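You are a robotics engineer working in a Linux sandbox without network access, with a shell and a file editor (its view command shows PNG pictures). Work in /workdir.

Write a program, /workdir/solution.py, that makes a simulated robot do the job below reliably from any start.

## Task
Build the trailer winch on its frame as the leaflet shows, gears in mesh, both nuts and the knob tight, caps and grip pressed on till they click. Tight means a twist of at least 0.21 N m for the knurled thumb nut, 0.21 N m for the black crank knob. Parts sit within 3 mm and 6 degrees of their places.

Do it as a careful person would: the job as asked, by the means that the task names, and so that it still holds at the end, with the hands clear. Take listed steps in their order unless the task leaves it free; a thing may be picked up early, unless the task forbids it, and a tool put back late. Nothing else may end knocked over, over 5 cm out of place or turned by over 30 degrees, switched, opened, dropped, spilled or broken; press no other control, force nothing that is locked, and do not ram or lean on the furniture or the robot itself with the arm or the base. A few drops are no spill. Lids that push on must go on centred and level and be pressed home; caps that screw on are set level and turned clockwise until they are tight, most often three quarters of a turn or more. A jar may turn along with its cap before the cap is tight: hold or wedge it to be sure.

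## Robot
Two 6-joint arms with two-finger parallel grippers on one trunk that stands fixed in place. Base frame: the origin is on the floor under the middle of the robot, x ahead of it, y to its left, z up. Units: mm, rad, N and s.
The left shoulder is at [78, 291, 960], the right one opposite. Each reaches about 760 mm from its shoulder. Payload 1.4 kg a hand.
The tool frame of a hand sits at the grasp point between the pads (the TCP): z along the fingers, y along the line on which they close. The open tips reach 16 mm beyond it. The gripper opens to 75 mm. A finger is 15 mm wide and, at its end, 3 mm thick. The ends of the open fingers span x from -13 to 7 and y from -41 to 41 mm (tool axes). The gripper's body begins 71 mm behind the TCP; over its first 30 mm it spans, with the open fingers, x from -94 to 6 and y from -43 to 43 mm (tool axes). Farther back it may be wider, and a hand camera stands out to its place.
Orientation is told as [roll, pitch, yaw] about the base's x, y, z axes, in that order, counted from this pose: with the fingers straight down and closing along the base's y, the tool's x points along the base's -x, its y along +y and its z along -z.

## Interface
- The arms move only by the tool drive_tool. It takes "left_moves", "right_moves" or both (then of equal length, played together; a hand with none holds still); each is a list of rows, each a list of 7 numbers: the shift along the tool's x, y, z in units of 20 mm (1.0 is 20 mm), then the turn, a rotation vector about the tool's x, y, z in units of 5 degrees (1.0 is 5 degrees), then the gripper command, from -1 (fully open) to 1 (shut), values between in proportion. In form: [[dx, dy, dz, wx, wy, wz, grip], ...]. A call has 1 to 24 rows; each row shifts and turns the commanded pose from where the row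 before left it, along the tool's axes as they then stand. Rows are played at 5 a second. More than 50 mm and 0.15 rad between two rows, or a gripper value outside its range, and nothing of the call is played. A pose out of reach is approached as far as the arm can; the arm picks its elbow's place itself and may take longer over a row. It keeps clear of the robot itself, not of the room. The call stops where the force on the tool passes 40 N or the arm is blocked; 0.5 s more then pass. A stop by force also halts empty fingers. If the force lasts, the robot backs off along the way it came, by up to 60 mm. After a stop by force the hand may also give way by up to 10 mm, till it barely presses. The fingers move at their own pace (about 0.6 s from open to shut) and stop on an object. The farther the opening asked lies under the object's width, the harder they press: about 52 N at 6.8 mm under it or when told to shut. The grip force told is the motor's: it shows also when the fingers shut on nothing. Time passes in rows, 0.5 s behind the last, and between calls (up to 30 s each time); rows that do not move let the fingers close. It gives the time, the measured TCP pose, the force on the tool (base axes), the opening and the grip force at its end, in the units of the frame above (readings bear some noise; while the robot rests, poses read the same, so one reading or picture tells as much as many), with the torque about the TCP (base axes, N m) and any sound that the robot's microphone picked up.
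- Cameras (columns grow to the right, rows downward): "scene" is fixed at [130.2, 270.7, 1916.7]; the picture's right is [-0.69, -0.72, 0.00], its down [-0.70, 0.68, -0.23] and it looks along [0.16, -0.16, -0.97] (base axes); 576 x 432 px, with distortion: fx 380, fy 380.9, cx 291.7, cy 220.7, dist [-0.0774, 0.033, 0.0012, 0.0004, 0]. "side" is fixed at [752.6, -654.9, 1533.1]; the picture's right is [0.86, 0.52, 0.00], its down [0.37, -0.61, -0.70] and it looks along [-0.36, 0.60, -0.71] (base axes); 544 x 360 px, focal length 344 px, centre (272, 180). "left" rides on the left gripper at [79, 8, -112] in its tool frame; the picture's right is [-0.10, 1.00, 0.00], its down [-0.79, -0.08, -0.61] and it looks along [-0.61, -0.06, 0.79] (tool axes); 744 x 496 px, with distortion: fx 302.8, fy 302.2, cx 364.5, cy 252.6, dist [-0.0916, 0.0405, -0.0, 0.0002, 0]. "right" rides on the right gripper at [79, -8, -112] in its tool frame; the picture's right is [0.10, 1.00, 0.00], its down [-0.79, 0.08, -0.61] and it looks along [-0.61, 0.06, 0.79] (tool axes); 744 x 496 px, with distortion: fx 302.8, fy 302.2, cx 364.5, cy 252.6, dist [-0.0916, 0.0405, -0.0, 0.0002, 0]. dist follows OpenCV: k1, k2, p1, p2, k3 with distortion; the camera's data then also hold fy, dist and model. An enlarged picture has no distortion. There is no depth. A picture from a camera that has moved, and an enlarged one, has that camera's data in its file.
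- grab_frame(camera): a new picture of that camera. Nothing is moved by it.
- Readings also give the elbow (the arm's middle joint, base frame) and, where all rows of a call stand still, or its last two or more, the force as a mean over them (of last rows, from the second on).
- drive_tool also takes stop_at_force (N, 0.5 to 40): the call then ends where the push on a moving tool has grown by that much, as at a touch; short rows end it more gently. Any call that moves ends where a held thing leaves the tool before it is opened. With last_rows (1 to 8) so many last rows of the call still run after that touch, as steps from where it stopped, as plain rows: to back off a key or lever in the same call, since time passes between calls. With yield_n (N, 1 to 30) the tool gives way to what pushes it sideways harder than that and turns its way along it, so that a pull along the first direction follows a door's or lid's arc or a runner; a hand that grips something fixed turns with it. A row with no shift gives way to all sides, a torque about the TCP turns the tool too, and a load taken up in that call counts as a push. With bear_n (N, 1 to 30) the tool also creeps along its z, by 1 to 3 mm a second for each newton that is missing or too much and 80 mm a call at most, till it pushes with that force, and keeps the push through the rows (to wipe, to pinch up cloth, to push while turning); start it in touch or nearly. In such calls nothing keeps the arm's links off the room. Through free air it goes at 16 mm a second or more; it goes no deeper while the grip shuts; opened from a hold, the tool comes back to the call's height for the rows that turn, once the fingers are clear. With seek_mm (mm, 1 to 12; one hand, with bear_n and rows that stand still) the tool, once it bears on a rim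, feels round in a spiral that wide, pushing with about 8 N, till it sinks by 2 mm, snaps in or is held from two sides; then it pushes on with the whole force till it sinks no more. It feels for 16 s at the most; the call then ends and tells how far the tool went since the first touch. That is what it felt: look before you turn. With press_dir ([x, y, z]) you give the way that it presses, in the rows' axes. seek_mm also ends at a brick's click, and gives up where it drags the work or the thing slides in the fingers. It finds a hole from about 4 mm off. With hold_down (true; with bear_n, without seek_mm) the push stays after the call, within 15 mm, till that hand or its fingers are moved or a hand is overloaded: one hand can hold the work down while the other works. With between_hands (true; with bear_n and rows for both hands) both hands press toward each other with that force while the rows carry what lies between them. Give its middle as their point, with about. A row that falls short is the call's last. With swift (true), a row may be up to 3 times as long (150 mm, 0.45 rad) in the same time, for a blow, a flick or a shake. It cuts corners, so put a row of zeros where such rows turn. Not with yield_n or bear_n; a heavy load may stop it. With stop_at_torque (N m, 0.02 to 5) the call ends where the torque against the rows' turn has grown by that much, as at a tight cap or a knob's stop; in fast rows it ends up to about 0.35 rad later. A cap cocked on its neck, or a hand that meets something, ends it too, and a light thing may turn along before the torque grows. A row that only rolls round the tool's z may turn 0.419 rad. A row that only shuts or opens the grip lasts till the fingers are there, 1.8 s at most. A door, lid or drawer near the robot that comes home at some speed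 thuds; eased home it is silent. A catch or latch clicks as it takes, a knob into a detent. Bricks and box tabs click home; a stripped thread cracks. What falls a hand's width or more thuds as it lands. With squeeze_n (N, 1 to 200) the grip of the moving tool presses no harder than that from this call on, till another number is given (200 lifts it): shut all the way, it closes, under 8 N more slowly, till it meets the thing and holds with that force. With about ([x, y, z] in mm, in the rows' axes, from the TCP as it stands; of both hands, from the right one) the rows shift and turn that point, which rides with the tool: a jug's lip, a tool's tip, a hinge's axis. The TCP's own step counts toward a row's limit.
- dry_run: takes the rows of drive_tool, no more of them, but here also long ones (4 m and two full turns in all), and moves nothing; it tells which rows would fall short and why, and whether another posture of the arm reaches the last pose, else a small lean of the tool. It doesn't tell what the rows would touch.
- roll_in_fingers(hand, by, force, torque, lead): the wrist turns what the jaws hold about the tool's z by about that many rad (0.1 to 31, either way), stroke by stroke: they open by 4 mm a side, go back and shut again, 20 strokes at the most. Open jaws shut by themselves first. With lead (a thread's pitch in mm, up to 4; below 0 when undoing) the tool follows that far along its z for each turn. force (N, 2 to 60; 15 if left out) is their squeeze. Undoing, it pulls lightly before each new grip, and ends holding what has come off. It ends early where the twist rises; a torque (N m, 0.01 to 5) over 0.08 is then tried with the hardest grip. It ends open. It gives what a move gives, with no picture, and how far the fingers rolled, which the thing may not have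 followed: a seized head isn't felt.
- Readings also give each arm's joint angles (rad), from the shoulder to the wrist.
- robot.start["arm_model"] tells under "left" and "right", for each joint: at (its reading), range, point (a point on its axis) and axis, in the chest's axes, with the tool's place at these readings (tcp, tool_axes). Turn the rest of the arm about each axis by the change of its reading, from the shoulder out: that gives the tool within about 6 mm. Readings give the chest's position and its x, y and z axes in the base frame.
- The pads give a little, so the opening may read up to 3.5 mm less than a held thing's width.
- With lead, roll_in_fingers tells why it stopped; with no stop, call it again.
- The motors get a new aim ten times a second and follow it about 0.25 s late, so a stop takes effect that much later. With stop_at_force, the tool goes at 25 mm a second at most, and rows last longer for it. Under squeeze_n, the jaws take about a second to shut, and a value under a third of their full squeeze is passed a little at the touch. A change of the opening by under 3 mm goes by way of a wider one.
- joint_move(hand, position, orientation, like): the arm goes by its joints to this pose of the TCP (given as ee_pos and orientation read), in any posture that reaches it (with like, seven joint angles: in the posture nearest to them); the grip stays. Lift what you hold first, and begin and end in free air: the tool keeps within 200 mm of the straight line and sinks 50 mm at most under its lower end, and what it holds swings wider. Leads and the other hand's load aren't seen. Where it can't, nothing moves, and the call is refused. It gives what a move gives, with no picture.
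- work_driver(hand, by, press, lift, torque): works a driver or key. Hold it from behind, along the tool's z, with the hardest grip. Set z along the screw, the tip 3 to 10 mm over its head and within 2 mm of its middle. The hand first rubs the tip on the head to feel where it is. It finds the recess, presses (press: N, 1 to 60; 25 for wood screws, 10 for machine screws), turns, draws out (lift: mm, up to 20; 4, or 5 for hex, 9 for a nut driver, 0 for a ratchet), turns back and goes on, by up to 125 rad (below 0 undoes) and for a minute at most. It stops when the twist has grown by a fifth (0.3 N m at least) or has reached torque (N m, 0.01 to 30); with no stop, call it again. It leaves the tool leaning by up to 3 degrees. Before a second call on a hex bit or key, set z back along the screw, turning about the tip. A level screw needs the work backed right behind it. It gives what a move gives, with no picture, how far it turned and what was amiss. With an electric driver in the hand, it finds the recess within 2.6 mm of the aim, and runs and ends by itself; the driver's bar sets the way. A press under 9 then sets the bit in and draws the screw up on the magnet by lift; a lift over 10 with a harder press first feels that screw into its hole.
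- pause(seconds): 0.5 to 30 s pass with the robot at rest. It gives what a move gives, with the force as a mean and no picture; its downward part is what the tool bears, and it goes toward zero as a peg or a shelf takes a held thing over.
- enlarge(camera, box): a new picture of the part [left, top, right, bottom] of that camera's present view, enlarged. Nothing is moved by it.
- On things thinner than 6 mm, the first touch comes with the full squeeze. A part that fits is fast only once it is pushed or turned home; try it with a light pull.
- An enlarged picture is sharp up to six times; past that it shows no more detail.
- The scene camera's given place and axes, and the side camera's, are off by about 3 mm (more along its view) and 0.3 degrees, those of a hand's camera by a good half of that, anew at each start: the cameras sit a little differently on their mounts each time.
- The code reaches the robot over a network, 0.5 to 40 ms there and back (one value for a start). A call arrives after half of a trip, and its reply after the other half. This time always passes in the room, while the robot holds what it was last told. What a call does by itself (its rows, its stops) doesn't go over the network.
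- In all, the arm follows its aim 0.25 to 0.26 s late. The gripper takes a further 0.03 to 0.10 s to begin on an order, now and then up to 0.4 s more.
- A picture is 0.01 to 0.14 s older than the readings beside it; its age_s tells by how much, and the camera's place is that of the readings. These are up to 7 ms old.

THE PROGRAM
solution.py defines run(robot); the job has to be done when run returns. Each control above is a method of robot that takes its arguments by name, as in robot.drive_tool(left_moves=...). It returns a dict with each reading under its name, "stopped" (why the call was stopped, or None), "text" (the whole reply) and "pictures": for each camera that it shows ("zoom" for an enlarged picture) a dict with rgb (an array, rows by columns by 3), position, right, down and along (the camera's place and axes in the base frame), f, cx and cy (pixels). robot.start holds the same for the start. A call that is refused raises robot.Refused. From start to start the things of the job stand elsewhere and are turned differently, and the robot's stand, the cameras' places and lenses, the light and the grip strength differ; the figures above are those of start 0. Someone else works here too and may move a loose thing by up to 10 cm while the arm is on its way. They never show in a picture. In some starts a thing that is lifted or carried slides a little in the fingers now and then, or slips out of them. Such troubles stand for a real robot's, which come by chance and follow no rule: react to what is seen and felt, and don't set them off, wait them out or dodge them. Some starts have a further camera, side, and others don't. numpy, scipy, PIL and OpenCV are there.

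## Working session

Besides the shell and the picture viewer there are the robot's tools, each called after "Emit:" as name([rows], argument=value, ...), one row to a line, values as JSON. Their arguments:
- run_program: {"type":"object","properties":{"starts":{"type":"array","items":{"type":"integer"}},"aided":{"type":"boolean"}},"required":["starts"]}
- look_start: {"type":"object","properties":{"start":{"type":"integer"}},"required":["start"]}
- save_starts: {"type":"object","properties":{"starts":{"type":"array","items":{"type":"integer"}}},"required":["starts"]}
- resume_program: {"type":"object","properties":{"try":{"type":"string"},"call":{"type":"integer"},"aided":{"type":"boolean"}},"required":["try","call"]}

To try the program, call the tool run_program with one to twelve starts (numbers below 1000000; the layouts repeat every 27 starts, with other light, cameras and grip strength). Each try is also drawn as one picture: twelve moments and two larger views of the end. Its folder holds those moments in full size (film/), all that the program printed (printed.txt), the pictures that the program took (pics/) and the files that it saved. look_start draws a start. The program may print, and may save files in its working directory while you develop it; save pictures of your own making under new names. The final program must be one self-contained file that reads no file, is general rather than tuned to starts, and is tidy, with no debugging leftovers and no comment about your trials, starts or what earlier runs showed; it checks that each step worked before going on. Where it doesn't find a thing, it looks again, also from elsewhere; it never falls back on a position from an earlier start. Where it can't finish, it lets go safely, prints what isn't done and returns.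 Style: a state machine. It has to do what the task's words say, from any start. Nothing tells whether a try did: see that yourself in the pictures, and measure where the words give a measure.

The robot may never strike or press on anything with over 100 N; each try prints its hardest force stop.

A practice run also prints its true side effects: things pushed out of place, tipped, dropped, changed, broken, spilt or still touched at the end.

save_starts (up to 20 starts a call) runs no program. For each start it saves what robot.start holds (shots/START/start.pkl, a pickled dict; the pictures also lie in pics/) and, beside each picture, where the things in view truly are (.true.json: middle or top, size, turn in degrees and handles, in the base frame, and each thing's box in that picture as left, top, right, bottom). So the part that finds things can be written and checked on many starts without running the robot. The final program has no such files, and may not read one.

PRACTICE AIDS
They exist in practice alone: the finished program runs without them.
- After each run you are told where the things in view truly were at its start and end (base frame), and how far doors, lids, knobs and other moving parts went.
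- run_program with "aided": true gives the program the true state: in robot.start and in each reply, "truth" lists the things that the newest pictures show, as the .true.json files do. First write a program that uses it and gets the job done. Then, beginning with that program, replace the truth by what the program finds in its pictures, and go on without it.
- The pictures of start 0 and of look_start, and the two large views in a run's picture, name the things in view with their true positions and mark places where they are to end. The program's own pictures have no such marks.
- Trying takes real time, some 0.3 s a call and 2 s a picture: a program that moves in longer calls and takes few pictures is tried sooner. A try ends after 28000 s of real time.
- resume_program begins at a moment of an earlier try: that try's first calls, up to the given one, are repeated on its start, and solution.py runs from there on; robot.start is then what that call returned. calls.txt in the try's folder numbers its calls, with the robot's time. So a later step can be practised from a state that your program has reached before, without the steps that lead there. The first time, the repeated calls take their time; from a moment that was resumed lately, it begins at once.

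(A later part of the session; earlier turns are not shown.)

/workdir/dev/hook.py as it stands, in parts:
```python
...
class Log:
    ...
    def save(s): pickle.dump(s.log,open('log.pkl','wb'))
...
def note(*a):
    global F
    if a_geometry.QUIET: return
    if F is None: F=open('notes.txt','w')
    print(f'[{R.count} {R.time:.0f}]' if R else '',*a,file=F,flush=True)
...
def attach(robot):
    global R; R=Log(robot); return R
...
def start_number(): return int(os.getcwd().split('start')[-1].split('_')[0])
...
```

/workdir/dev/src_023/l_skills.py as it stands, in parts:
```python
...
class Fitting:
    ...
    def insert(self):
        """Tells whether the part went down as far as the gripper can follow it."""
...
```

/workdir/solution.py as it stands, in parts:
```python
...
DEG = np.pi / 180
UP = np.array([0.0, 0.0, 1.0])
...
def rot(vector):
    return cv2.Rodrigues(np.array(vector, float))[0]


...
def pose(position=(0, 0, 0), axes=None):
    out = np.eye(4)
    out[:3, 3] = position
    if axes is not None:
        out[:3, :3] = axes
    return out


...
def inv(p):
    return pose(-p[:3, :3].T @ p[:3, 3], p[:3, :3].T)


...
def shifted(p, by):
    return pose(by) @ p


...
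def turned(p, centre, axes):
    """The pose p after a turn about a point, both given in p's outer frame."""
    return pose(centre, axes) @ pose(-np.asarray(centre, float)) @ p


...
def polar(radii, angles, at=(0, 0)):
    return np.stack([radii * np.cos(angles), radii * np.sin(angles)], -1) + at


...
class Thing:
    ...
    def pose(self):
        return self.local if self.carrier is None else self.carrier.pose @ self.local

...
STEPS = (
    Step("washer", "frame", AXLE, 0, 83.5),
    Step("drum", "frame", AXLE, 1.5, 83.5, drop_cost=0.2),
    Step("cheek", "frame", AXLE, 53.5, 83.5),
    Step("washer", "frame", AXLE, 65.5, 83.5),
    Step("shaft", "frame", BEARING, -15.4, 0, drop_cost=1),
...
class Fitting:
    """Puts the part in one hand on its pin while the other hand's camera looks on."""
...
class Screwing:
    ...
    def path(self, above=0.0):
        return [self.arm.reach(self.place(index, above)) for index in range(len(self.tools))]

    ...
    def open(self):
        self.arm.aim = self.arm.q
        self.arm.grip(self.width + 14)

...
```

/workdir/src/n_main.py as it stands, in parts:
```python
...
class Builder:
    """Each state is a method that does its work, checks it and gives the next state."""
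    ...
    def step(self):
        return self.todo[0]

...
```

```bash
cd /workdir/dev && cp ../solution.py solution_047.py && cat > drv2.py <<'E'
import sys; sys.path.insert(0,'/workdir/dev')
import hook,traceback
from n_main import *
def run(robot):
    robot=hook.attach(robot); s=hook.start_number(); b=Builder(robot)
    try:
        b.todo=[STEPS[i] for i in (4,8,9,10,11,15,16)]
        real=Builder.tick_off
        def tick_off(b):
            if b.step.kind=='crank':
                sh,cr,bu,fr=map(b.scene.one,('shaft','crank','bush','frame'))
                d=fr.pose[:3,:3]@np.r_[polar(3.5,{2014:180,2012:0,2049:90,2071:200}[s]*DEG),0]
                if s==2071:
                    place=Fitting.place; Fitting.place=lambda f,h: shifted(place(f,h),d)
                else:
                    P=cr.pose,bu.pose; sh.local=inv(fr.pose)@turned(sh.pose,sh.at,rot(np.cross(UP,d)/130)); cr.local,bu.local=(inv(sh.pose)@p for p in P)
            return real(b)
        Builder.tick_off=tick_off
        def screw(b): print('height',b.fitting.height,'misses',b.misses); return b.tick_off
        Builder.screw=screw
        hook.CAP=1100; b.run(b.survey)
    except Exception: note(traceback.format_exc()); print(traceback.format_exc()[-300:])
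    finally: robot.save()
E
timeout 500 python3 fake.py 0 2>&1 | tail -3; cp drv2.py ../solution.py
```

```text
The grip is in place.
The winch is built.
0 left [] sim 747.1999999999989 pics 188 cpu 110.63641405105591
```

Emit:
run_program(starts=[2014,2012,2049,2071], aided=true)

```text
start 2014: the program ran to its end; ended at 450 s after 324 calls; force stops 0; side effects: none; picture: runs/047_start2014/film.png
truly, at the start (base frame, mm): nylon thrust washer middle [333.0, 277.0, 760.0], turned -83.0 degrees; nylon thrust washer middle [339.0, 222.0, 760.0], turned -83.0 degrees; geared strap drum middle [575.0, 305.0, 765.0], turned 99.0 degrees; drum cheek middle [566.0, 541.0, 746.0], turned 44.0 degrees; pinion shaft middle [500.0, -155.0, 809.0], turned -90.0 degrees; ratchet ring middle [323.0, 518.0, 745.0], turned 168.0 degrees; red pawl middle [585.0, -104.0, 745.0], turned -147.0 degrees; spacer tube middle [353.0, -51.0, 775.0], turned -161.0 degrees; spacer tube middle [699.0, -181.0, 775.0], turned 161.0 degrees; upper side plate middle [427.0, 372.0, 756.0], turned -90.0 degrees; bronze bush middle [321.0, 429.0, 746.0], turned -174.0 degrees; winch crank middle [409.0, -280.0, 765.0], turned 33.0 degrees; knurled thumb nut middle [591.0, 19.0, 747.0], turned -66.0 degrees; knurled thumb nut middle [601.0, -50.0, 747.0], turned 69.0 degrees; black crank knob middle [596.0, -214.0, 748.0], turned 105.0 degrees; yellow pawl cap middle [403.0, -175.0, 746.0], turned 116.0 degrees
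truly, at the end (base frame, mm): nylon thrust washer middle [333.0, 277.0, 760.0], turned -83.0 degrees; nylon thrust washer middle [339.0, 222.0, 760.0], turned -83.0 degrees; geared strap drum middle [575.0, 305.0, 765.0], turned 99.0 degrees; drum cheek middle [566.0, 541.0, 746.0], turned 44.0 degrees; pinion shaft middle [471.0, 27.0, 813.0], turned -89.0 degrees; ratchet ring middle [323.0, 518.0, 745.0], turned 168.0 degrees; red pawl middle [585.0, -104.0, 745.0], turned -147.0 degrees; spacer tube middle [470.0, 165.0, 799.0], turned -138.0 degrees; spacer tube middle [470.0, -45.0, 799.0], turned 147.0 degrees; upper side plate middle [470.0, 59.0, 836.0], turned -90.0 degrees; bronze bush middle [471.0, 26.0, 841.0], turned 113.0 degrees; winch crank middle [472.0, -34.0, 876.0], turned -89.0 degrees; knurled thumb nut middle [591.0, 19.0, 747.0], turned -66.0 degrees; knurled thumb nut middle [601.0, -50.0, 747.0], turned 69.0 degrees; black crank knob middle [471.0, 25.0, 883.0], turned 135.0 degrees; yellow pawl cap middle [403.0, -175.0, 746.0], turned 116.0 degrees
The shaft is in place.
The tube is in place.
The tube is in place.
The plate is in place.
The bush is in place.
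The crank is in place.
height 7.747626148337758 misses 1
The knob is in place.
The winch is built.

start 2012: the program ran to its end; ended at 553 s after 361 calls; force stops 0; side effects: none; picture: runs/047_start2012/film.png
truly, at the start (base frame, mm): nylon thrust washer middle [388.0, 433.0, 760.0], turned -100.0 degrees; nylon thrust washer middle [379.0, 378.0, 760.0], turned -100.0 degrees; geared strap drum middle [619.0, 370.0, 765.0], turned -162.0 degrees; drum cheek middle [605.0, 619.0, 746.0], turned 122.0 degrees; pinion shaft middle [602.0, -65.0, 809.0], turned -58.0 degrees; ratchet ring middle [727.0, 490.0, 745.0], turned -158.0 degrees; red pawl middle [413.0, -64.0, 745.0], turned -41.0 degrees; spacer tube middle [678.0, -250.0, 775.0], turned 125.0 degrees; spacer tube middle [456.0, -190.0, 775.0], turned -4.0 degrees; upper side plate middle [478.0, 409.0, 756.0], turned -91.0 degrees; bronze bush middle [366.0, 236.0, 746.0], turned -93.0 degrees; winch crank middle [644.0, 126.0, 765.0], turned -122.0 degrees; knurled thumb nut middle [557.0, -189.0, 747.0], turned -41.0 degrees; knurled thumb nut middle [563.0, -132.0, 747.0], turned 76.0 degrees; black crank knob middle [538.0, -388.0, 748.0], turned -162.0 degrees; yellow pawl cap middle [482.0, -130.0, 746.0], turned -39.0 degrees
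truly, at the end (base frame, mm): nylon thrust washer middle [388.0, 433.0, 760.0], turned -100.0 degrees; nylon thrust washer middle [379.0, 378.0, 760.0], turned -100.0 degrees; geared strap drum middle [619.0, 370.0, 765.0], turned -162.0 degrees; drum cheek middle [605.0, 619.0, 746.0], turned 122.0 degrees; pinion shaft middle [520.0, 77.0, 813.0], turned -90.0 degrees; ratchet ring middle [727.0, 490.0, 745.0], turned -158.0 degrees; red pawl middle [413.0, -64.0, 745.0], turned -41.0 degrees; spacer tube middle [520.0, 5.0, 799.0], turned 156.0 degrees; spacer tube middle [520.0, 215.0, 799.0], turned 38.0 degrees; upper side plate middle [520.0, 109.0, 836.0], turned -90.0 degrees; bronze bush middle [520.0, 76.0, 841.0], turned -107.0 degrees; winch crank middle [521.0, 16.0, 876.0], turned -90.0 degrees; knurled thumb nut middle [557.0, -189.0, 747.0], turned -41.0 degrees; knurled thumb nut middle [563.0, -132.0, 747.0], turned 76.0 degrees; black crank knob middle [520.0, 75.0, 883.0], turned -140.0 degrees; yellow pawl cap middle [482.0, -130.0, 746.0], turned -39.0 degrees
The shaft is in place.
The tube is in place.
The tube is in place.
The plate is in place.
The bush is in place.
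The crank is in place.
height 7.446488046093464 misses 0
The knob is in place.
The winch is built.

start 2049: the program ran to its end; ended at 690 s after 454 calls; force stops 0; side effects: none; picture: runs/047_start2049/film.png
truly, at the start (base frame, mm): nylon thrust washer middle [384.0, 416.0, 760.0], turned -79.0 degrees; nylon thrust washer middle [395.0, 361.0, 760.0], turned -79.0 degrees; geared strap drum middle [619.0, 350.0, 765.0], turned -108.0 degrees; drum cheek middle [666.0, 556.0, 746.0], turned -23.0 degrees; pinion shaft middle [652.0, 9.0, 809.0], turned -79.0 degrees; ratchet ring middle [472.0, 658.0, 745.0], turned 59.0 degrees; red pawl middle [496.0, -351.0, 745.0], turned -88.0 degrees; spacer tube middle [515.0, -228.0, 775.0], turned -57.0 degrees; spacer tube middle [386.0, 126.0, 775.0], turned -100.0 degrees; upper side plate middle [484.0, 482.0, 756.0], turned -80.0 degrees; bronze bush middle [351.0, 574.0, 746.0], turned 83.0 degrees; winch crank middle [467.0, -128.0, 765.0], turned 54.0 degrees; knurled thumb nut middle [407.0, 39.0, 747.0], turned 83.0 degrees; knurled thumb nut middle [475.0, -286.0, 747.0], turned -147.0 degrees; black crank knob middle [363.0, -267.0, 748.0], turned 87.0 degrees; yellow pawl cap middle [602.0, -249.0, 746.0], turned -48.0 degrees
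truly, at the end (base frame, mm): nylon thrust washer middle [384.0, 416.0, 760.0], turned -79.0 degrees; nylon thrust washer middle [395.0, 361.0, 760.0], turned -79.0 degrees; geared strap drum middle [619.0, 350.0, 765.0], turned -108.0 degrees; drum cheek middle [666.0, 556.0, 746.0], turned -23.0 degrees; pinion shaft middle [520.0, 126.0, 813.0], turned -91.0 degrees; ratchet ring middle [472.0, 658.0, 745.0], turned 59.0 degrees; red pawl middle [496.0, -351.0, 745.0], turned -88.0 degrees; spacer tube middle [520.0, 55.0, 799.0], turned -26.0 degrees; spacer tube middle [520.0, 265.0, 799.0], turned -71.0 degrees; upper side plate middle [520.0, 159.0, 836.0], turned -90.0 degrees; bronze bush middle [520.0, 126.0, 841.0], turned 23.0 degrees; winch crank middle [519.0, 66.0, 876.0], turned -91.0 degrees; knurled thumb nut middle [407.0, 39.0, 747.0], turned 83.0 degrees; knurled thumb nut middle [475.0, -286.0, 747.0], turned -147.0 degrees; black crank knob middle [520.0, 125.0, 883.0], turned 42.0 degrees; yellow pawl cap middle [602.0, -249.0, 746.0], turned -48.0 degrees
The shaft is in place.
The tube is in place.
Setback: the tube has slipped out.
The tube is in place.
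The plate is in place.
The bush is in place.
The crank is in place.
height 7.4564710129246805 misses 1
The knob is in place.
The winch is built.

start 2071: the program ran to its end; ended at 623 s after 430 calls; force stops 0; side effects: none; picture: runs/047_start2071/film.png
truly, at the start (base frame, mm): nylon thrust washer middle [334.0, 388.0, 760.0], turned -103.0 degrees; nylon thrust washer middle [322.0, 333.0, 760.0], turned -103.0 degrees; geared strap drum middle [584.0, 197.0, 765.0], turned 19.0 degrees; drum cheek middle [616.0, 376.0, 746.0], turned -5.0 degrees; pinion shaft middle [489.0, -30.0, 809.0], turned -96.0 degrees; ratchet ring middle [292.0, 83.0, 745.0], turned 157.0 degrees; red pawl middle [572.0, -60.0, 745.0], turned -178.0 degrees; spacer tube middle [497.0, -274.0, 775.0], turned -81.0 degrees; spacer tube middle [595.0, -212.0, 775.0], turned 50.0 degrees; upper side plate middle [463.0, 496.0, 756.0], turned -89.0 degrees; bronze bush middle [731.0, 493.0, 746.0], turned 174.0 degrees; winch crank middle [374.0, -82.0, 765.0], turned -24.0 degrees; knurled thumb nut middle [594.0, -274.0, 747.0], turned -8.0 degrees; knurled thumb nut middle [715.0, -103.0, 747.0], turned 33.0 degrees; black crank knob middle [352.0, 130.0, 748.0], turned 180.0 degrees; yellow pawl cap middle [569.0, 98.0, 746.0], turned 140.0 degrees
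truly, at the end (base frame, mm): nylon thrust washer middle [334.0, 388.0, 760.0], turned -103.0 degrees; nylon thrust washer middle [322.0, 333.0, 760.0], turned -103.0 degrees; geared strap drum middle [584.0, 197.0, 765.0], turned 19.0 degrees; drum cheek middle [616.0, 376.0, 746.0], turned -5.0 degrees; pinion shaft middle [470.0, 127.0, 813.0], turned -92.0 degrees; ratchet ring middle [292.0, 83.0, 745.0], turned 157.0 degrees; red pawl middle [572.0, -60.0, 745.0], turned -178.0 degrees; spacer tube middle [470.0, 55.0, 799.0], turned -37.0 degrees; spacer tube middle [470.0, 265.0, 799.0], turned 33.0 degrees; upper side plate middle [470.0, 159.0, 836.0], turned -90.0 degrees; bronze bush middle [470.0, 126.0, 841.0], turned 126.0 degrees; winch crank middle [467.0, 66.0, 876.0], turned -92.0 degrees; knurled thumb nut middle [594.0, -274.0, 747.0], turned -8.0 degrees; knurled thumb nut middle [715.0, -103.0, 747.0], turned 33.0 degrees; black crank knob middle [469.0, 125.0, 883.0], turned -113.0 degrees; yellow pawl cap middle [569.0, 98.0, 746.0], turned 140.0 degrees
The shaft is in place.
The tube is in place.
The tube is in place.
The plate is in place.
The bush is in place.
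The crank is in place.
Setback: the knob does not go on.
height 7.613786345317635 misses 5
The knob is in place.
The winch is built.
```

```bash
cd /workdir && python3 dev/build.py && sed -n 1,60p solution.py && sed -n 140,215p src/c_parts.py
```

```text
3206 lines; longest 118 ; unused: [] ; leftovers: []
twice set()
"""Builds the trailer winch on its frame, step by step as the leaflet shows."""
import contextlib
import functools
import itertools
from dataclasses import dataclass

import cv2
import numpy as np
from scipy.linalg import block_diag
from scipy.spatial import ConvexHull
from scipy.spatial.distance import cdist
from scipy.spatial.transform import Rotation

cv2.setNumThreads(1)

# ---------------------------------------------------------------- geometry
# Lengths are in mm, angles in rad, and a pose is a 4 x 4 matrix.

DEG = np.pi / 180
UP = np.array([0.0, 0.0, 1.0])
FINGERS_DOWN = np.diag([-1.0, 1.0, -1.0])
BENCH_Z = 740.0


def rx(a):
    c, s = np.cos(a), np.sin(a)
    return np.array([[1, 0, 0], [0, c, -s], [0, s, c]])


def ry(a):
    c, s = np.cos(a), np.sin(a)
    return np.array([[c, 0, s], [0, 1, 0], [-s, 0, c]])


def rz(a):
    c, s = np.cos(a), np.sin(a)
    return np.array([[c, -s, 0], [s, c, 0], [0, 0, 1]])


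def rot(vector):
    return cv2.Rodrigues(np.array(vector, float))[0]


def rotvec(matrix):
    m = np.array(matrix[:3, :3])
    half = np.array([m[2, 1] - m[1, 2], m[0, 2] - m[2, 0], m[1, 0] - m[0, 1]]) / 2
    sine, cosine = np.linalg.norm(half), (np.trace(m) - 1) / 2
    if cosine < -0.9:
        return cv2.Rodrigues(m)[0].ravel()
    return half * (np.arctan2(sine, cosine) / sine if sine > 1e-12 else 1.0)


def pose(position=(0, 0, 0), axes=None):
    out = np.eye(4)
    out[:3, 3] = position
    if axes is not None:
        out[:3, :3] = axes
    return out


    "bush": Shape().rod(9.4, 0.9, 3.6).core(8.5, 0, 2).rod(14, 3.6, 12.6).holes(12.6, 7.3).bore(7.3)
                   .paint("brass", circle(10.2), 12.6),
    "nut": nut_shape(),
    "blue cap": cap_shape(11.5, 6.2, 13.2, 10.9, 1.5, "blue"),
    "crank": crank_shape(),
    "knob": knob_shape(),
    "grip": cap_shape(13.4, 5.5, 66, 10.7, 4, "black").rim(circle(13.4), 62, -1),
    "stand": stand_shape(),
    "rack": rack_shape(),
    "block": Shape(1.0).slab(50, 50, 0, 0, 20).paint("wood", circle(20), 20),
    "leaflet": leaflet_shape(),
    "trunk": Shape().box((-200, -420, 0), (165, 420, 1300)),
}
# The turn after which a thing looks the same again; the others are round.
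PERIODS = {kind: degrees * DEG for kind, degrees in dict(
    frame=360, drum=9, shaft=180, ring=60, pawl=360, plate=360, crank=360, knob=72,
    stand=180, rack=180, block=90).items()}
# How else than upright a part may come to rest. Washers and the plate are alike on both sides.
ON_SIDE, ON_HEAD = ry(90 * DEG), ry(180 * DEG)
FALLS = {"tube": [ON_SIDE], "grip": [ON_SIDE], "shaft": [ry(95.2 * DEG)], "cheek": [ON_HEAD],
         "drum": [ry(119.6 * DEG), ON_HEAD], "crank": [rx(90 * DEG), rx(-90 * DEG)],
         "pawl": [rx(90 * DEG) @ rz(13.3 * DEG)],
         **dict.fromkeys(("ring", "yellow cap", "bush", "nut", "blue cap", "knob"), [ON_SIDE, ON_HEAD])}


def resting(kind, axes):
    """The pose in which a part that is turned so rests on a floor, its middle over the origin."""
    shape = SHAPES[kind]
    return pose(-np.r_[axes[:2] @ shape.middle, min(shape.rims[:, 0] @ axes[2])], axes)


@dataclass(eq=False)
class Thing:
    kind: str
    local: np.ndarray         # its pose on its carrier
    carrier: object = None    # an arm, another thing, or None for the bench
    doubtful: bool = False    # it may rest otherwise than is believed

    @property
    def shape(self):
        return SHAPES[self.kind]

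    @property
    def pose(self):
        return self.local if self.carrier is None else self.carrier.pose @ self.local

    @property
    def at(self):
        return self.pose[:3, 3]

    @property
    def middle(self):
        return apply(self.pose, self.shape.middle)

    @property
    def floor(self):
        return apply(self.pose, self.shape.rims[:, 0])[:, 2].min()

    @property
    def fallen(self):
        return lean_of(self.pose) > 1

    @property
    def upended(self):
        return lean_of(self.pose) > 2.6

    def slopes(self):
        """How it moves in the base frame with each of its unknowns."""
        return adjoint(self.pose)

    def correct(self, step):
        self.local = self.local @ nudge(step)
```

```bash
cd /workdir && cat src/j_plans.py
```

```text
from i_routes import *


# ------------------------------------------------------------------- plans

@dataclass(frozen=True)
class Hold:
    """A way to take a part: where the fingertips go, its width there, and the hand's headings."""
    tips: tuple
    width: float
    headings: range = range(0, 360, 15)
    makeshift: bool = False    # it only serves to bring the part nearer


HOLDS = {
    "washer": [Hold((0, 0, -4.5), 32)],
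    "drum": [Hold((0, 0, 24), 54)],
    "cheek": [Hold((0, 0, 3.8), 25.7)],
    "shaft": [Hold((0, 0, 80), 14, range(0, 360, 12))],
    "ring": [Hold((0, 0, 2), 35, range(15, 360, 30))],
    "pawl": [Hold((0, 0, 2), 18, range(0, 360, 180)), Hold((-13, 0, 2), 44, range(90, 360, 180))],
    "yellow cap": [Hold((0, 0, 2.5), 16)],
    "tube": [Hold((0, 0, 48), 19)],
    "plate": [Hold((0, 0, -5), 48, range(0, 360, 180))],
    "bush": [Hold((0, 0, 4.5), 28)],
    "nut": [Hold((0, 0, 4), 30)],
    "blue cap": [Hold((0, 0, 3), 23)],
    "crank": [Hold((58, 0, 2), 23, range(0, 360, 180)), Hold((*CRANK_PIN, 20), 10, makeshift=True)],
    "knob": [Hold((0, 0, 4), 33)],
    "grip": [Hold((0, 0, 42), 27)],
}
TILTS = (-20, -10, 0, 10, 20, 30, 35, 40, 45, 49, 52, 57, 62)
WEIGHTS = dict(drum=4.7, cheek=1.0, shaft=1.7, tube=0.8, plate=2.5, crank=2.6, ring=0.5, nut=0.5)    # N
RODS = ("tube", "grip", "shaft")    # long enough to be fitted with the grasp that lifts them off their side
UNDERSIDES = {"drum": 45.0, "cheek": 10.2}    # the room under the rim of a disc that is upended
PINCH_OPENING = 36.0
DETOUR = 2.5    # the cost of setting a part down on its way
DRAG_SPOTS = {"crank": [(x, 0, 5) for x in (0, 45, 85)]}
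ELBOW_ROOM = 18.0    # how much wider than a part the fingers open to take it


@dataclass(eq=False)
class Grasp:
    arm: Arm
    hold: Hold
    tool: np.ndarray    # the tool's pose on the part

    @property
    def tilt(self):
        return np.pi - lean_of(self.tool)

    @property
    def opening(self):
        return min(self.hold.width + ELBOW_ROOM, FULL_OPENING)


@dataclass
class Move:
    """Take a part with this grasp and bring it to that pose."""
    grasp: Grasp
    target: np.ndarray
    cost: float
    final: bool


def hook_of(axes):
    """The spot on the back of the lower finger that bears on a part's far edge to drag it."""
    return np.array([-1.5, -4.1 * np.sign(axes[2, 1]), 9])


def tool_at(tips, heading, tilt):
    """The tool's pose with its lowest corner at that height and its pads on that upright."""
    axes = tool_axes(heading, tilt)
    offset = axes @ (np.clip(1 + 5 * tilt, -4, 6), 0, 16)
    offset[2] = min(axes[2] @ (x, 0, 16) for x in (-5, 7))
    return pose(tips - offset, axes)


def tools_for(hold):
    return [tool_at(hold.tips, heading * DEG, tilt * DEG) for heading in hold.headings for tilt in TILTS]


def grasps_of(scene, thing):
    """All ways to take the thing with the fingers closing level."""
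    holds = HOLDS[thing.kind]
    if thing.fallen:
        tools = [(holds[-1], tool) for tool in tools_on_fallen(thing, holds[-1])]
    else:
        tools = [(hold, tool) for hold in holds for tool in tools_for(hold)]
    return [Grasp(arm, hold, tool) for arm in scene.arms for hold, tool in tools]


def tools_on_fallen(thing, hold):
    """The tool's poses on a fallen thing at which the fingers can come down and close."""
    waist = apply(thing.pose, hold.tips + UP * (thing.kind not in RODS) * 0.7 * (thing.shape.height - hold.tips[2]))
    tips = np.r_[waist[:2], max(waist[2] - 8, thing.floor + 2)]
    headings = bearing(thing.pose[:, 2]) + np.arange(0, 360, 15 if thing.upended else 180) * DEG
    for heading, tilt in itertools.product(headings, (-40, -35, -30, *TILTS)):
        tool = tool_at(tips, heading, tilt * DEG)
        fingers = np.vstack([apply(raised(tool, height), gripper_skin(hold.width + spare)[:-len(PALM_SKIN)])
                             for height, spare in ((30, ELBOW_ROOM), (0, ELBOW_ROOM), (0, 7))])
        if fingers[:, 2].min() > thing.floor + 1.5 and clearance(fingers, [thing]) > 2:
            yield inv(thing.pose) @ tool


def strain(arm, *tools):
    """A cost that grows as the joints come near their limits at any of these poses."""
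    cost = 0.0
    for tool in tools:
        q = arm.solve(tool)
        if q is None:
            return np.inf
        bend = min(q[2], arm.elbow(tool)) - JOINT_LOW[2]
        near = max(0.0, 1 - leeway(q) / 0.15) ** 2 + max(0.0, 1 - bend / 0.5) ** 2
        cost = max(cost, 3 * near + 0.15 * (q[4] ** 2 + 0.3 * q[5] ** 2))
    return cost


def room_for(tool, width, things):
    """How clear the gripper is of the bench and the things, but for what is under its very tips."""
    points = apply(tool, gripper_skin(width))
    tips = points[:len(FINGER_SKIN), 2].min()
    points[:-len(PALM_SKIN), 2] = np.maximum(points[:-len(PALM_SKIN), 2], tips + 4)
    return min(clearance(points, things, 15.0), points[-len(PALM_SKIN):, 2].min() - BENCH_Z + 5)


def crowding(room):
    return 8 / room - 8 / 15 if room > 1.5 else np.inf


def neighbours(scene, point, *left_out):
    return [t for t in scene.obstacles(*left_out) if t.shape.distance(apply(inv(t.pose), [point]))[0] < 220]


def drop_height(tool, width, things, depth):
    """How far above its seat a part must be let go to keep the gripper clear; and the room there."""
    heights = np.linspace(depth, 0, int(depth / 9) + 3)
    lowest, least = np.inf, 15.0
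    for height in heights:
        room = min(room_for(raised(tool, height), width + spare, things) for spare in (0, 7))
        if room < 3:
            break
        lowest, least = height, min(least, room)
    return lowest, least


def cost_table(poses, grasps, cost):
    """The cost of each grasp at each pose; tool poses that come up again are reckoned once."""
    known, table = {}, np.zeros((len(poses), len(grasps)))
    tools = np.array(poses)[:, None] @ np.array([grasp.tool for grasp in grasps])
    keys = tools.round(2) + 0.0
    for i, j in np.ndindex(table.shape):
        key = grasps[j].arm, keys[i, j].tobytes()
        if key not in known:
            known[key] = cost(grasps[j], tools[i, j])
        table[i, j] = known[key]
    return table


def free_spots(scene, thing, rest, toward):
    """Poses on the open bench at which to set the thing down, resting so, on its way to that point."""
    others = scene.obstacles(thing)
    grid = np.mgrid[260:640:20, -460:560:20, BENCH_Z + 5:BENCH_Z + 6].reshape(3, -1).T
    rim = scene.corners[:, :2].astype(np.float32)
    room = np.min([t.shape.distance(apply(inv(t.pose), grid)) for t in others]
                  + [[cv2.pointPolygonTest(rim, point[:2], True) for point in grid]], 0)
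    feet = [min((arm.foot[:2, 3] for arm in scene.arms), key=lambda foot: norm(foot - end[:2]))
            for end in (thing.at, toward)]
    both = [arm.foot[:2, 3] for arm in scene.arms]
    poses = []
    merits = [np.minimum(room, 65) - 0.15 * np.maximum(cdist(grid[:, :2], pair).max(1), 400)
              for pair in (feet, both)]
    for merit in merits * 4:
        spot = grid[np.argmax(np.where(room > 30, merit, -np.inf))]
        room[norm(grid - spot) < 65] = 0
        for yaw in np.arange(0, 360, 15) * DEG:
            place = upright(*spot[:2], BENCH_Z, yaw) @ rest
            points = apply(place, part_skin(thing.kind))
            if clearance(points, others, 16) > 15 and all(
                    cv2.pointPolygonTest(rim, point[:2], True) > 15 for point in points[::5]):
                poses.append(place)
    return poses


def hidden_share(points, eye, screens):
    hidden = [t.shape.hides(apply(inv(t.pose), points), apply(inv(t.pose), eye), 0) for t in screens]
    return np.mean(np.any(hidden, 0))


def likeness_to(shunned, tool):
    return sum(np.exp(-(distance_between(other, tool, 60) / 25) ** 2) for other in shunned)


def cheapest(options):
    """What follows the cost in the option that costs least."""
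    cost, *best = min(options, key=lambda option: option[0], default=[np.inf])
    if cost == np.inf:
        raise Stopped("out of reach")
    return best


def drawbacks(scene, thing, grasp, shunned):
    """A cost for a grasp from which the thing is hard to see, or that is like one that has failed."""
    tool, rims = thing.pose @ grasp.tool, thing.shape.rims[:, 0]
    screens = [t for t in scene.things if t is not thing and t.shape.height > 25 and norm(t.at - thing.at) < 150]
    hidden = hidden_share(apply(thing.pose, rims[::len(rims) // 25]),
                          (raised(tool, 20) @ grasp.arm.mount)[:3, 3], screens)
    return 4 * hidden ** 2 + likeness_to(shunned, tool)


def taking_cost(scene, thing):
    """A function that gives the cost of taking the thing with a grasp, the tool at a given pose."""
    around = functools.cache(lambda x, y: neighbours(scene, (x, y, BENCH_Z + 30), thing))

    def cost(grasp, tool):
        effort = strain(grasp.arm, tool)
        if effort == np.inf:
            return effort
        things = around(*tool[:2, 3] // 40 * 40 + 20)
        room = min(room_for(raised(tool, height), width, things)
                   for height, width in ((30, grasp.opening), (0, grasp.opening), (0, grasp.hold.width)))
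        return effort + crowding(room) + 0.7 * grasp.hold.makeshift

    return cost


def taking_costs(scene, thing, grasps, shunned):
    """The cost of taking the thing, where it is, with each grasp."""
    costs = cost_table([thing.pose], grasps, taking_cost(scene, thing))[0]
    for index in np.flatnonzero(costs < np.inf):
        costs[index] += drawbacks(scene, thing, grasps[index], shunned)
    return costs


def with_stopover(scene, thing, move, grasps, take, onward):
    """That move, or a cheaper one to a free spot where the thing can be taken anew."""
    if move.cost <= take.min() + onward.min() + DETOUR + 0.5:
        return move
    rest = resting(thing.kind, thing.pose[:3, :3] if thing.fallen else np.eye(3))
    spots = free_spots(scene, thing, rest, move.target[:3, 3])
    there = cost_table(spots, grasps, taking_cost(scene, thing))
    tilts = np.square([grasp.tilt for grasp in grasps])
    total = take + 0.5 * tilts + there + (there + onward).min(1)[:, None] + DETOUR
    spot, best = np.unravel_index(np.argmin(total), total.shape)
    return Move(grasps[best], spots[spot], total.min(), False) if total.min() < move.cost else move


def plan_move(scene, thing, step, seats, seat_costs, shunned):
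    """The best way to bring the thing to one of its seats, or on its way there."""
    grasps, around_seat = grasps_of(scene, thing), neighbours(scene, seats[0][:3, 3], thing)
    tilts = np.square([grasp.tilt for grasp in grasps])

    def seated(grasp, tool):
        cost = np.inf if grasp.hold.makeshift else strain(grasp.arm, raised(tool, max(step.gates) + 8), tool)
        if cost == np.inf:
            return cost
        drop, room = drop_height(tool, grasp.hold.width, around_seat, step.depth)
        return cost + drop * step.drop_cost + 0.5 * crowding(room) if drop < step.depth else np.inf

    take = taking_costs(scene, thing, grasps, shunned)
    put = cost_table(seats, grasps, seated) + (2.5 if step.fix else 1) * tilts + np.reshape(seat_costs, (-1, 1))
    seat, best = np.unravel_index(np.argmin(take + put), put.shape)
    move = Move(grasps[best], seats[seat], (take + put).min(), True)
    note("plan", thing.kind, "take %.1f put %.1f direct %.1f" % (take.min(), put.min(), move.cost))
    if thing.fallen or not thing.carrier and thing.kind not in FOOT_HEIGHTS:
        move = with_stopover(scene, thing, move, grasps, take, put.min(0))
    note("  ->", move.grasp.arm.hand, "tilt %.0f cost %.1f" % (move.grasp.tilt / DEG, move.cost), move.final,
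         "heading %.0f %.0f" % tuple(bearing(-(p @ move.grasp.tool)[:, 0]) / DEG for p in (thing.pose, move.target)),
         thing.at, move.target[:3, 3])
    return move


def tippings(thing, grasp):
    """How that grasp can set a fallen thing down nearer to upright: each way's cost, and the thing's pose."""
    hinge = (thing.pose @ grasp.tool)[:3, 1]
    for way, lean in itertools.product((1, -1), np.array((90,) if thing.upended else (8, 20, 32, 44)) * DEG):
        rest = resting(thing.kind, rot(hinge * way * (lean_of(thing.pose) - lean)) @ thing.pose[:3, :3])
        drop = max(3 - apply(rest @ grasp.tool, gripper_skin(grasp.opening))[:, 2].min(), 0)
        if drop < 7 and abs(lean_of(rest) - lean) < 0.2:
            yield 0.3 * drop + 4 * lean, raised(rest, drop)


def plan_righting(scene, thing, seat, shunned):
    """A move that tips a fallen part from its head to its side, or from there to its foot."""
    grasps, standing = grasps_of(scene, thing), taking_cost(scene, thing)
    take, onward, options = taking_costs(scene, thing, grasps, shunned), np.full(len(grasps), np.inf), []
    for index, grasp in enumerate(grasps):
        for cost, rest in tippings(thing, grasp):
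            onward[index] = min(onward[index], cost)
            options.append((take[index] + cost, grasp, rest))
    move = Move(grasps[0], seat, np.inf, False)
    for cost, grasp, rest in sorted(options, key=lambda option: option[0])[:10]:
        for spot in free_spots(scene, thing, rest, seat[:3, 3]) if cost < move.cost - 0.3 else ():
            total = cost + standing(grasp, spot @ grasp.tool)
            if total < move.cost:
                move = Move(grasp, spot, total, False)
    move = with_stopover(scene, thing, move, grasps, take, onward)
    note("  righting", move.grasp.arm.hand, sum(o[0] < np.inf for o in options), "cost %.1f" % move.cost, [
         "tilt %.0f q %s" % (180 - lean_of(p @ move.grasp.tool) / DEG, move.grasp.arm.solve(p @ move.grasp.tool)) for p in (thing.pose, move.target)],
         "lean %.0f" % (lean_of(move.target) / DEG), thing.at, move.target[:3, 3])
    return move


def pinches(thing, roll):
    """Poses at which the open fingers lie on both sides of a fallen disc's rim."""
    head = thing.pose @ pose(UP * thing.shape.height, ON_HEAD)
    for heading, slope in itertools.product(np.arange(0, 360, 10) * DEG, np.array((10, 20, 28, 35)) * DEG):
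        rim = np.array((-thing.shape.size / 2, 0, UNDERSIDES[thing.kind]))
        overlap = min(17, (rim[2] - 4.6) / np.sin(slope))
        place = rim + ry(slope) @ (overlap - 16, 0, PINCH_OPENING / 2 - rim[2] / 10)
        yield head @ upright(0, 0, 0, heading) @ pose(place, tool_axes(0, np.pi / 2 - slope) @ rz(roll))


def layings(thing, spots, roll):
    """Poses at which the far rim of a pinched disc is about to touch the bench."""
    for spot, slope in itertools.product(spots, np.array((18, 28)) * DEG):
        place = np.array((-0.45, 0, np.sin(slope) + 0.06)) * thing.shape.size
        yield spot @ pose(place, tool_axes(0, np.pi / 2 - slope) @ rz(roll))


def drawn_back(tool):
    return tool @ pose(-35 * UP)


def plan_flip(scene, thing, seat, shunned):
    """A pose at which to pinch a fallen disc, and the move that lays it down the right way up."""
    spots, things, options = free_spots(scene, thing, np.eye(4), seat[:3, 3]), scene.obstacles(thing), []

    def cost(arm, axis, tool):
        effort = strain(arm, tool, drawn_back(tool), raised(tool, 100))
        if effort < np.inf:
            effort += crowding(min(room_for(place, PINCH_OPENING, things) for place in (tool, drawn_back(tool))))
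        return effort + 3 * (tool[:3, 2] @ axis) ** 2 + likeness_to(shunned, tool)

    for arm, roll in itertools.product(scene.arms, (np.pi / 2, -np.pi / 2)):
        taking, laying = (functools.partial(cost, arm, axis) for axis in (thing.pose[:3, 2], UP))
        pinch, lay = min(pinches(thing, roll), key=taking), min(layings(thing, spots, -roll), key=laying)
        in_hand, total = pose(UP * thing.shape.size / 2, rx(roll)), taking(pinch) + laying(lay)
        options.append((total, pinch, Move(Grasp(arm, None, inv(in_hand)), lay @ in_hand, total, False)))
    note("  flip", [(round(o[0], 1), o[2].grasp.arm.hand, o[2].target[:3, 3].round(), lean_of(o[2].target) // DEG) for o in options])
    return cheapest(options)


def free_shifts(scene, thing, way):
    """Shifts along the bench, about that way, for which the thing has room; each with a cost."""
    things, body = neighbours(scene, thing.at, thing), apply(thing.pose, part_skin(thing.kind))
    grasps, standing = grasps_of(scene, thing)[::3], taking_cost(scene, thing)
    tilts = np.array([grasp.tilt for grasp in grasps]) ** 2
    needed, shifts = min(4, clearance(body, things) - 1), []
    for turn in np.arange(-60, 61, 20) * DEG:
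        steps = np.outer(np.arange(5, 101, 5), rz(way + turn)[:, 0])
        free = list(itertools.takewhile(lambda shift: clearance(body + shift, things, 5.0) > needed, steps))
        for shift in free[:3:-4]:
            there = (cost_table([shifted(thing.pose, shift)], grasps, standing) + 2 * tilts).min()
            shifts.append((min(there, 9 - norm(shift) / 30) + norm(shift) / 200 + 0.5 * turn ** 2, shift))
    return sorted(shifts, key=lambda option: option[0])


def hooks_on(thing, heading):
    """Poses at which shut fingers reach over a low thing with that heading and lie on its far edge."""
    for middle in apply(thing.pose, DRAG_SPOTS.get(thing.kind, [UP * thing.shape.height / 2])):
        ray = middle + UP * (middle[2] - thing.floor) + np.outer(np.arange(0, 22, 0.5), rz(heading)[:, 0])
        beyond = thing.shape.distance(apply(inv(thing.pose), ray - 1.5 * UP)) > 0
        for edge in ray[beyond & (middle[2] < thing.floor + 18)][:1]:
            for tilt, roll in itertools.product((35, 42, 48, 53, 58, 62), (-90, 90)):
                axes = tool_axes(heading, tilt * DEG) @ rz(roll * DEG)
                yield pose(edge - axes @ hook_of(axes), axes)


def plan_drag(scene, thing):
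    """An arm, a pose at which its shut fingers hook the thing, and a shift that draws it nearer."""
    things, best, least = neighbours(scene, thing.at, thing), None, np.inf
    for arm in scene.arms:
        out = bearing(thing.at - arm.foot[:3, 3])
        if all(arm.solve(tool) is None for tool in hooks_on(thing, out)):
            continue
        for (price, shift), slant in itertools.product(free_shifts(scene, thing, out + np.pi), (0, -0.3, 0.3)):
            for tool in hooks_on(thing, bearing(-shift) + slant):
                cost = price + 2 * abs(slant) + (np.pi - lean_of(tool)) ** 2
                if cost < least:
                    cost += strain(arm, tool, shifted(tool, shift))
                if cost < least:
                    cost += crowding(min(room_for(shifted(tool, shift * k / 4), 0, things) for k in range(5)))
                if cost < least:
                    best, least = (arm, tool, shift), cost
    note("  drag", least, best and (best[0].hand, best[0].solve(best[1]), 180 - lean_of(best[1]) / DEG, best[2]))
    return best


def vantage(scene, arm, points, screens, keep_off, other_eye=None):
    """A way to where the arm sees these points well, across the other eye's line."""
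    centre = points.mean(0)
    things = scene.obstacles()
    screens = [t for t in screens if norm(t.at - centre) < 260]
    cloud = gripper_skin(FULL_OPENING)[::4]

    def promise(q):
        sight = centre - (arm.frames(q)[-1] @ arm.mount)[:3, 3]
        across = 1 if other_eye is None else norm(np.cross(unit(sight), unit(centre - other_eye)))
        return across / (norm(sight) + 150)

    def share(q):
        frames = arm.frames(q)
        camera, gripper = frames[-1] @ arm.mount, apply(frames[-1], cloud)
        if (gap_between(swept(arm, [q]), keep_off) < ARMS_APART + 10 or gripper[:, 2].min() < BENCH_Z + 35
                or clearance(gripper, things) < 25
                or not arm.lens.inside(arm.lens.lens(apply(inv(camera), centre)), 40)):
            return 0.0
        return (1 - hidden_share(points, camera[:3, 3], screens + arm.gripper(frames[-1], FULL_OPENING)[:2])) ** 2

    options, straight = [], bearing(centre - arm.foot[:3, 3])
    for turn, dip, distance, off_axis in itertools.product(
            np.arange(-75, 76, 15) * DEG, np.array([15, 27, 42]) * DEG,
            (190, 240, 300, 370, 450, 550), np.array([15, 45]) * DEG):
        axes = tool_axes(straight + turn, np.pi / 2 - dip - off_axis)
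        eye = centre - distance * (rz(straight + turn) @ ry(dip))[:, 0]
        options.append(arm.solve(pose(eye - axes @ arm.mount[:3, 3], axes), EASY_ELBOW + 0.1))
    best, merit = None, 1.25 * promise(arm.q) * share(arm.q)
    for q in sorted((q for q in options if q is not None and leeway(q) > 0.12), key=promise, reverse=True):
        if promise(q) <= merit:
            break
        value = promise(q) * share(q)
        if value > 1.03 * merit:
            path = plan_route(scene, arm, q)
            if gap_between(swept(arm, path), partner_balls(arm)) > ARMS_APART and arm.allows(path):
                best, merit = path, value
    note("  vantage", arm.hand, "moves" if best is not None else "stays", "%.2f" % (merit * 400))
    return best
```

```bash
cd /workdir && rm -rf dev/src_048 && cp -r src dev/src_048 && cp solution.py dev/solution_048.py && grep -c "hook\b\|open(" solution.py; grep -n "hook\b\|open(" solution.py | head
```

```text
4
2184:    """An arm, a pose at which its shut fingers hook the thing, and a shift that draws it nearer."""
2874:    def open(self):
2892:        self.open()
2921:        self.open()
```

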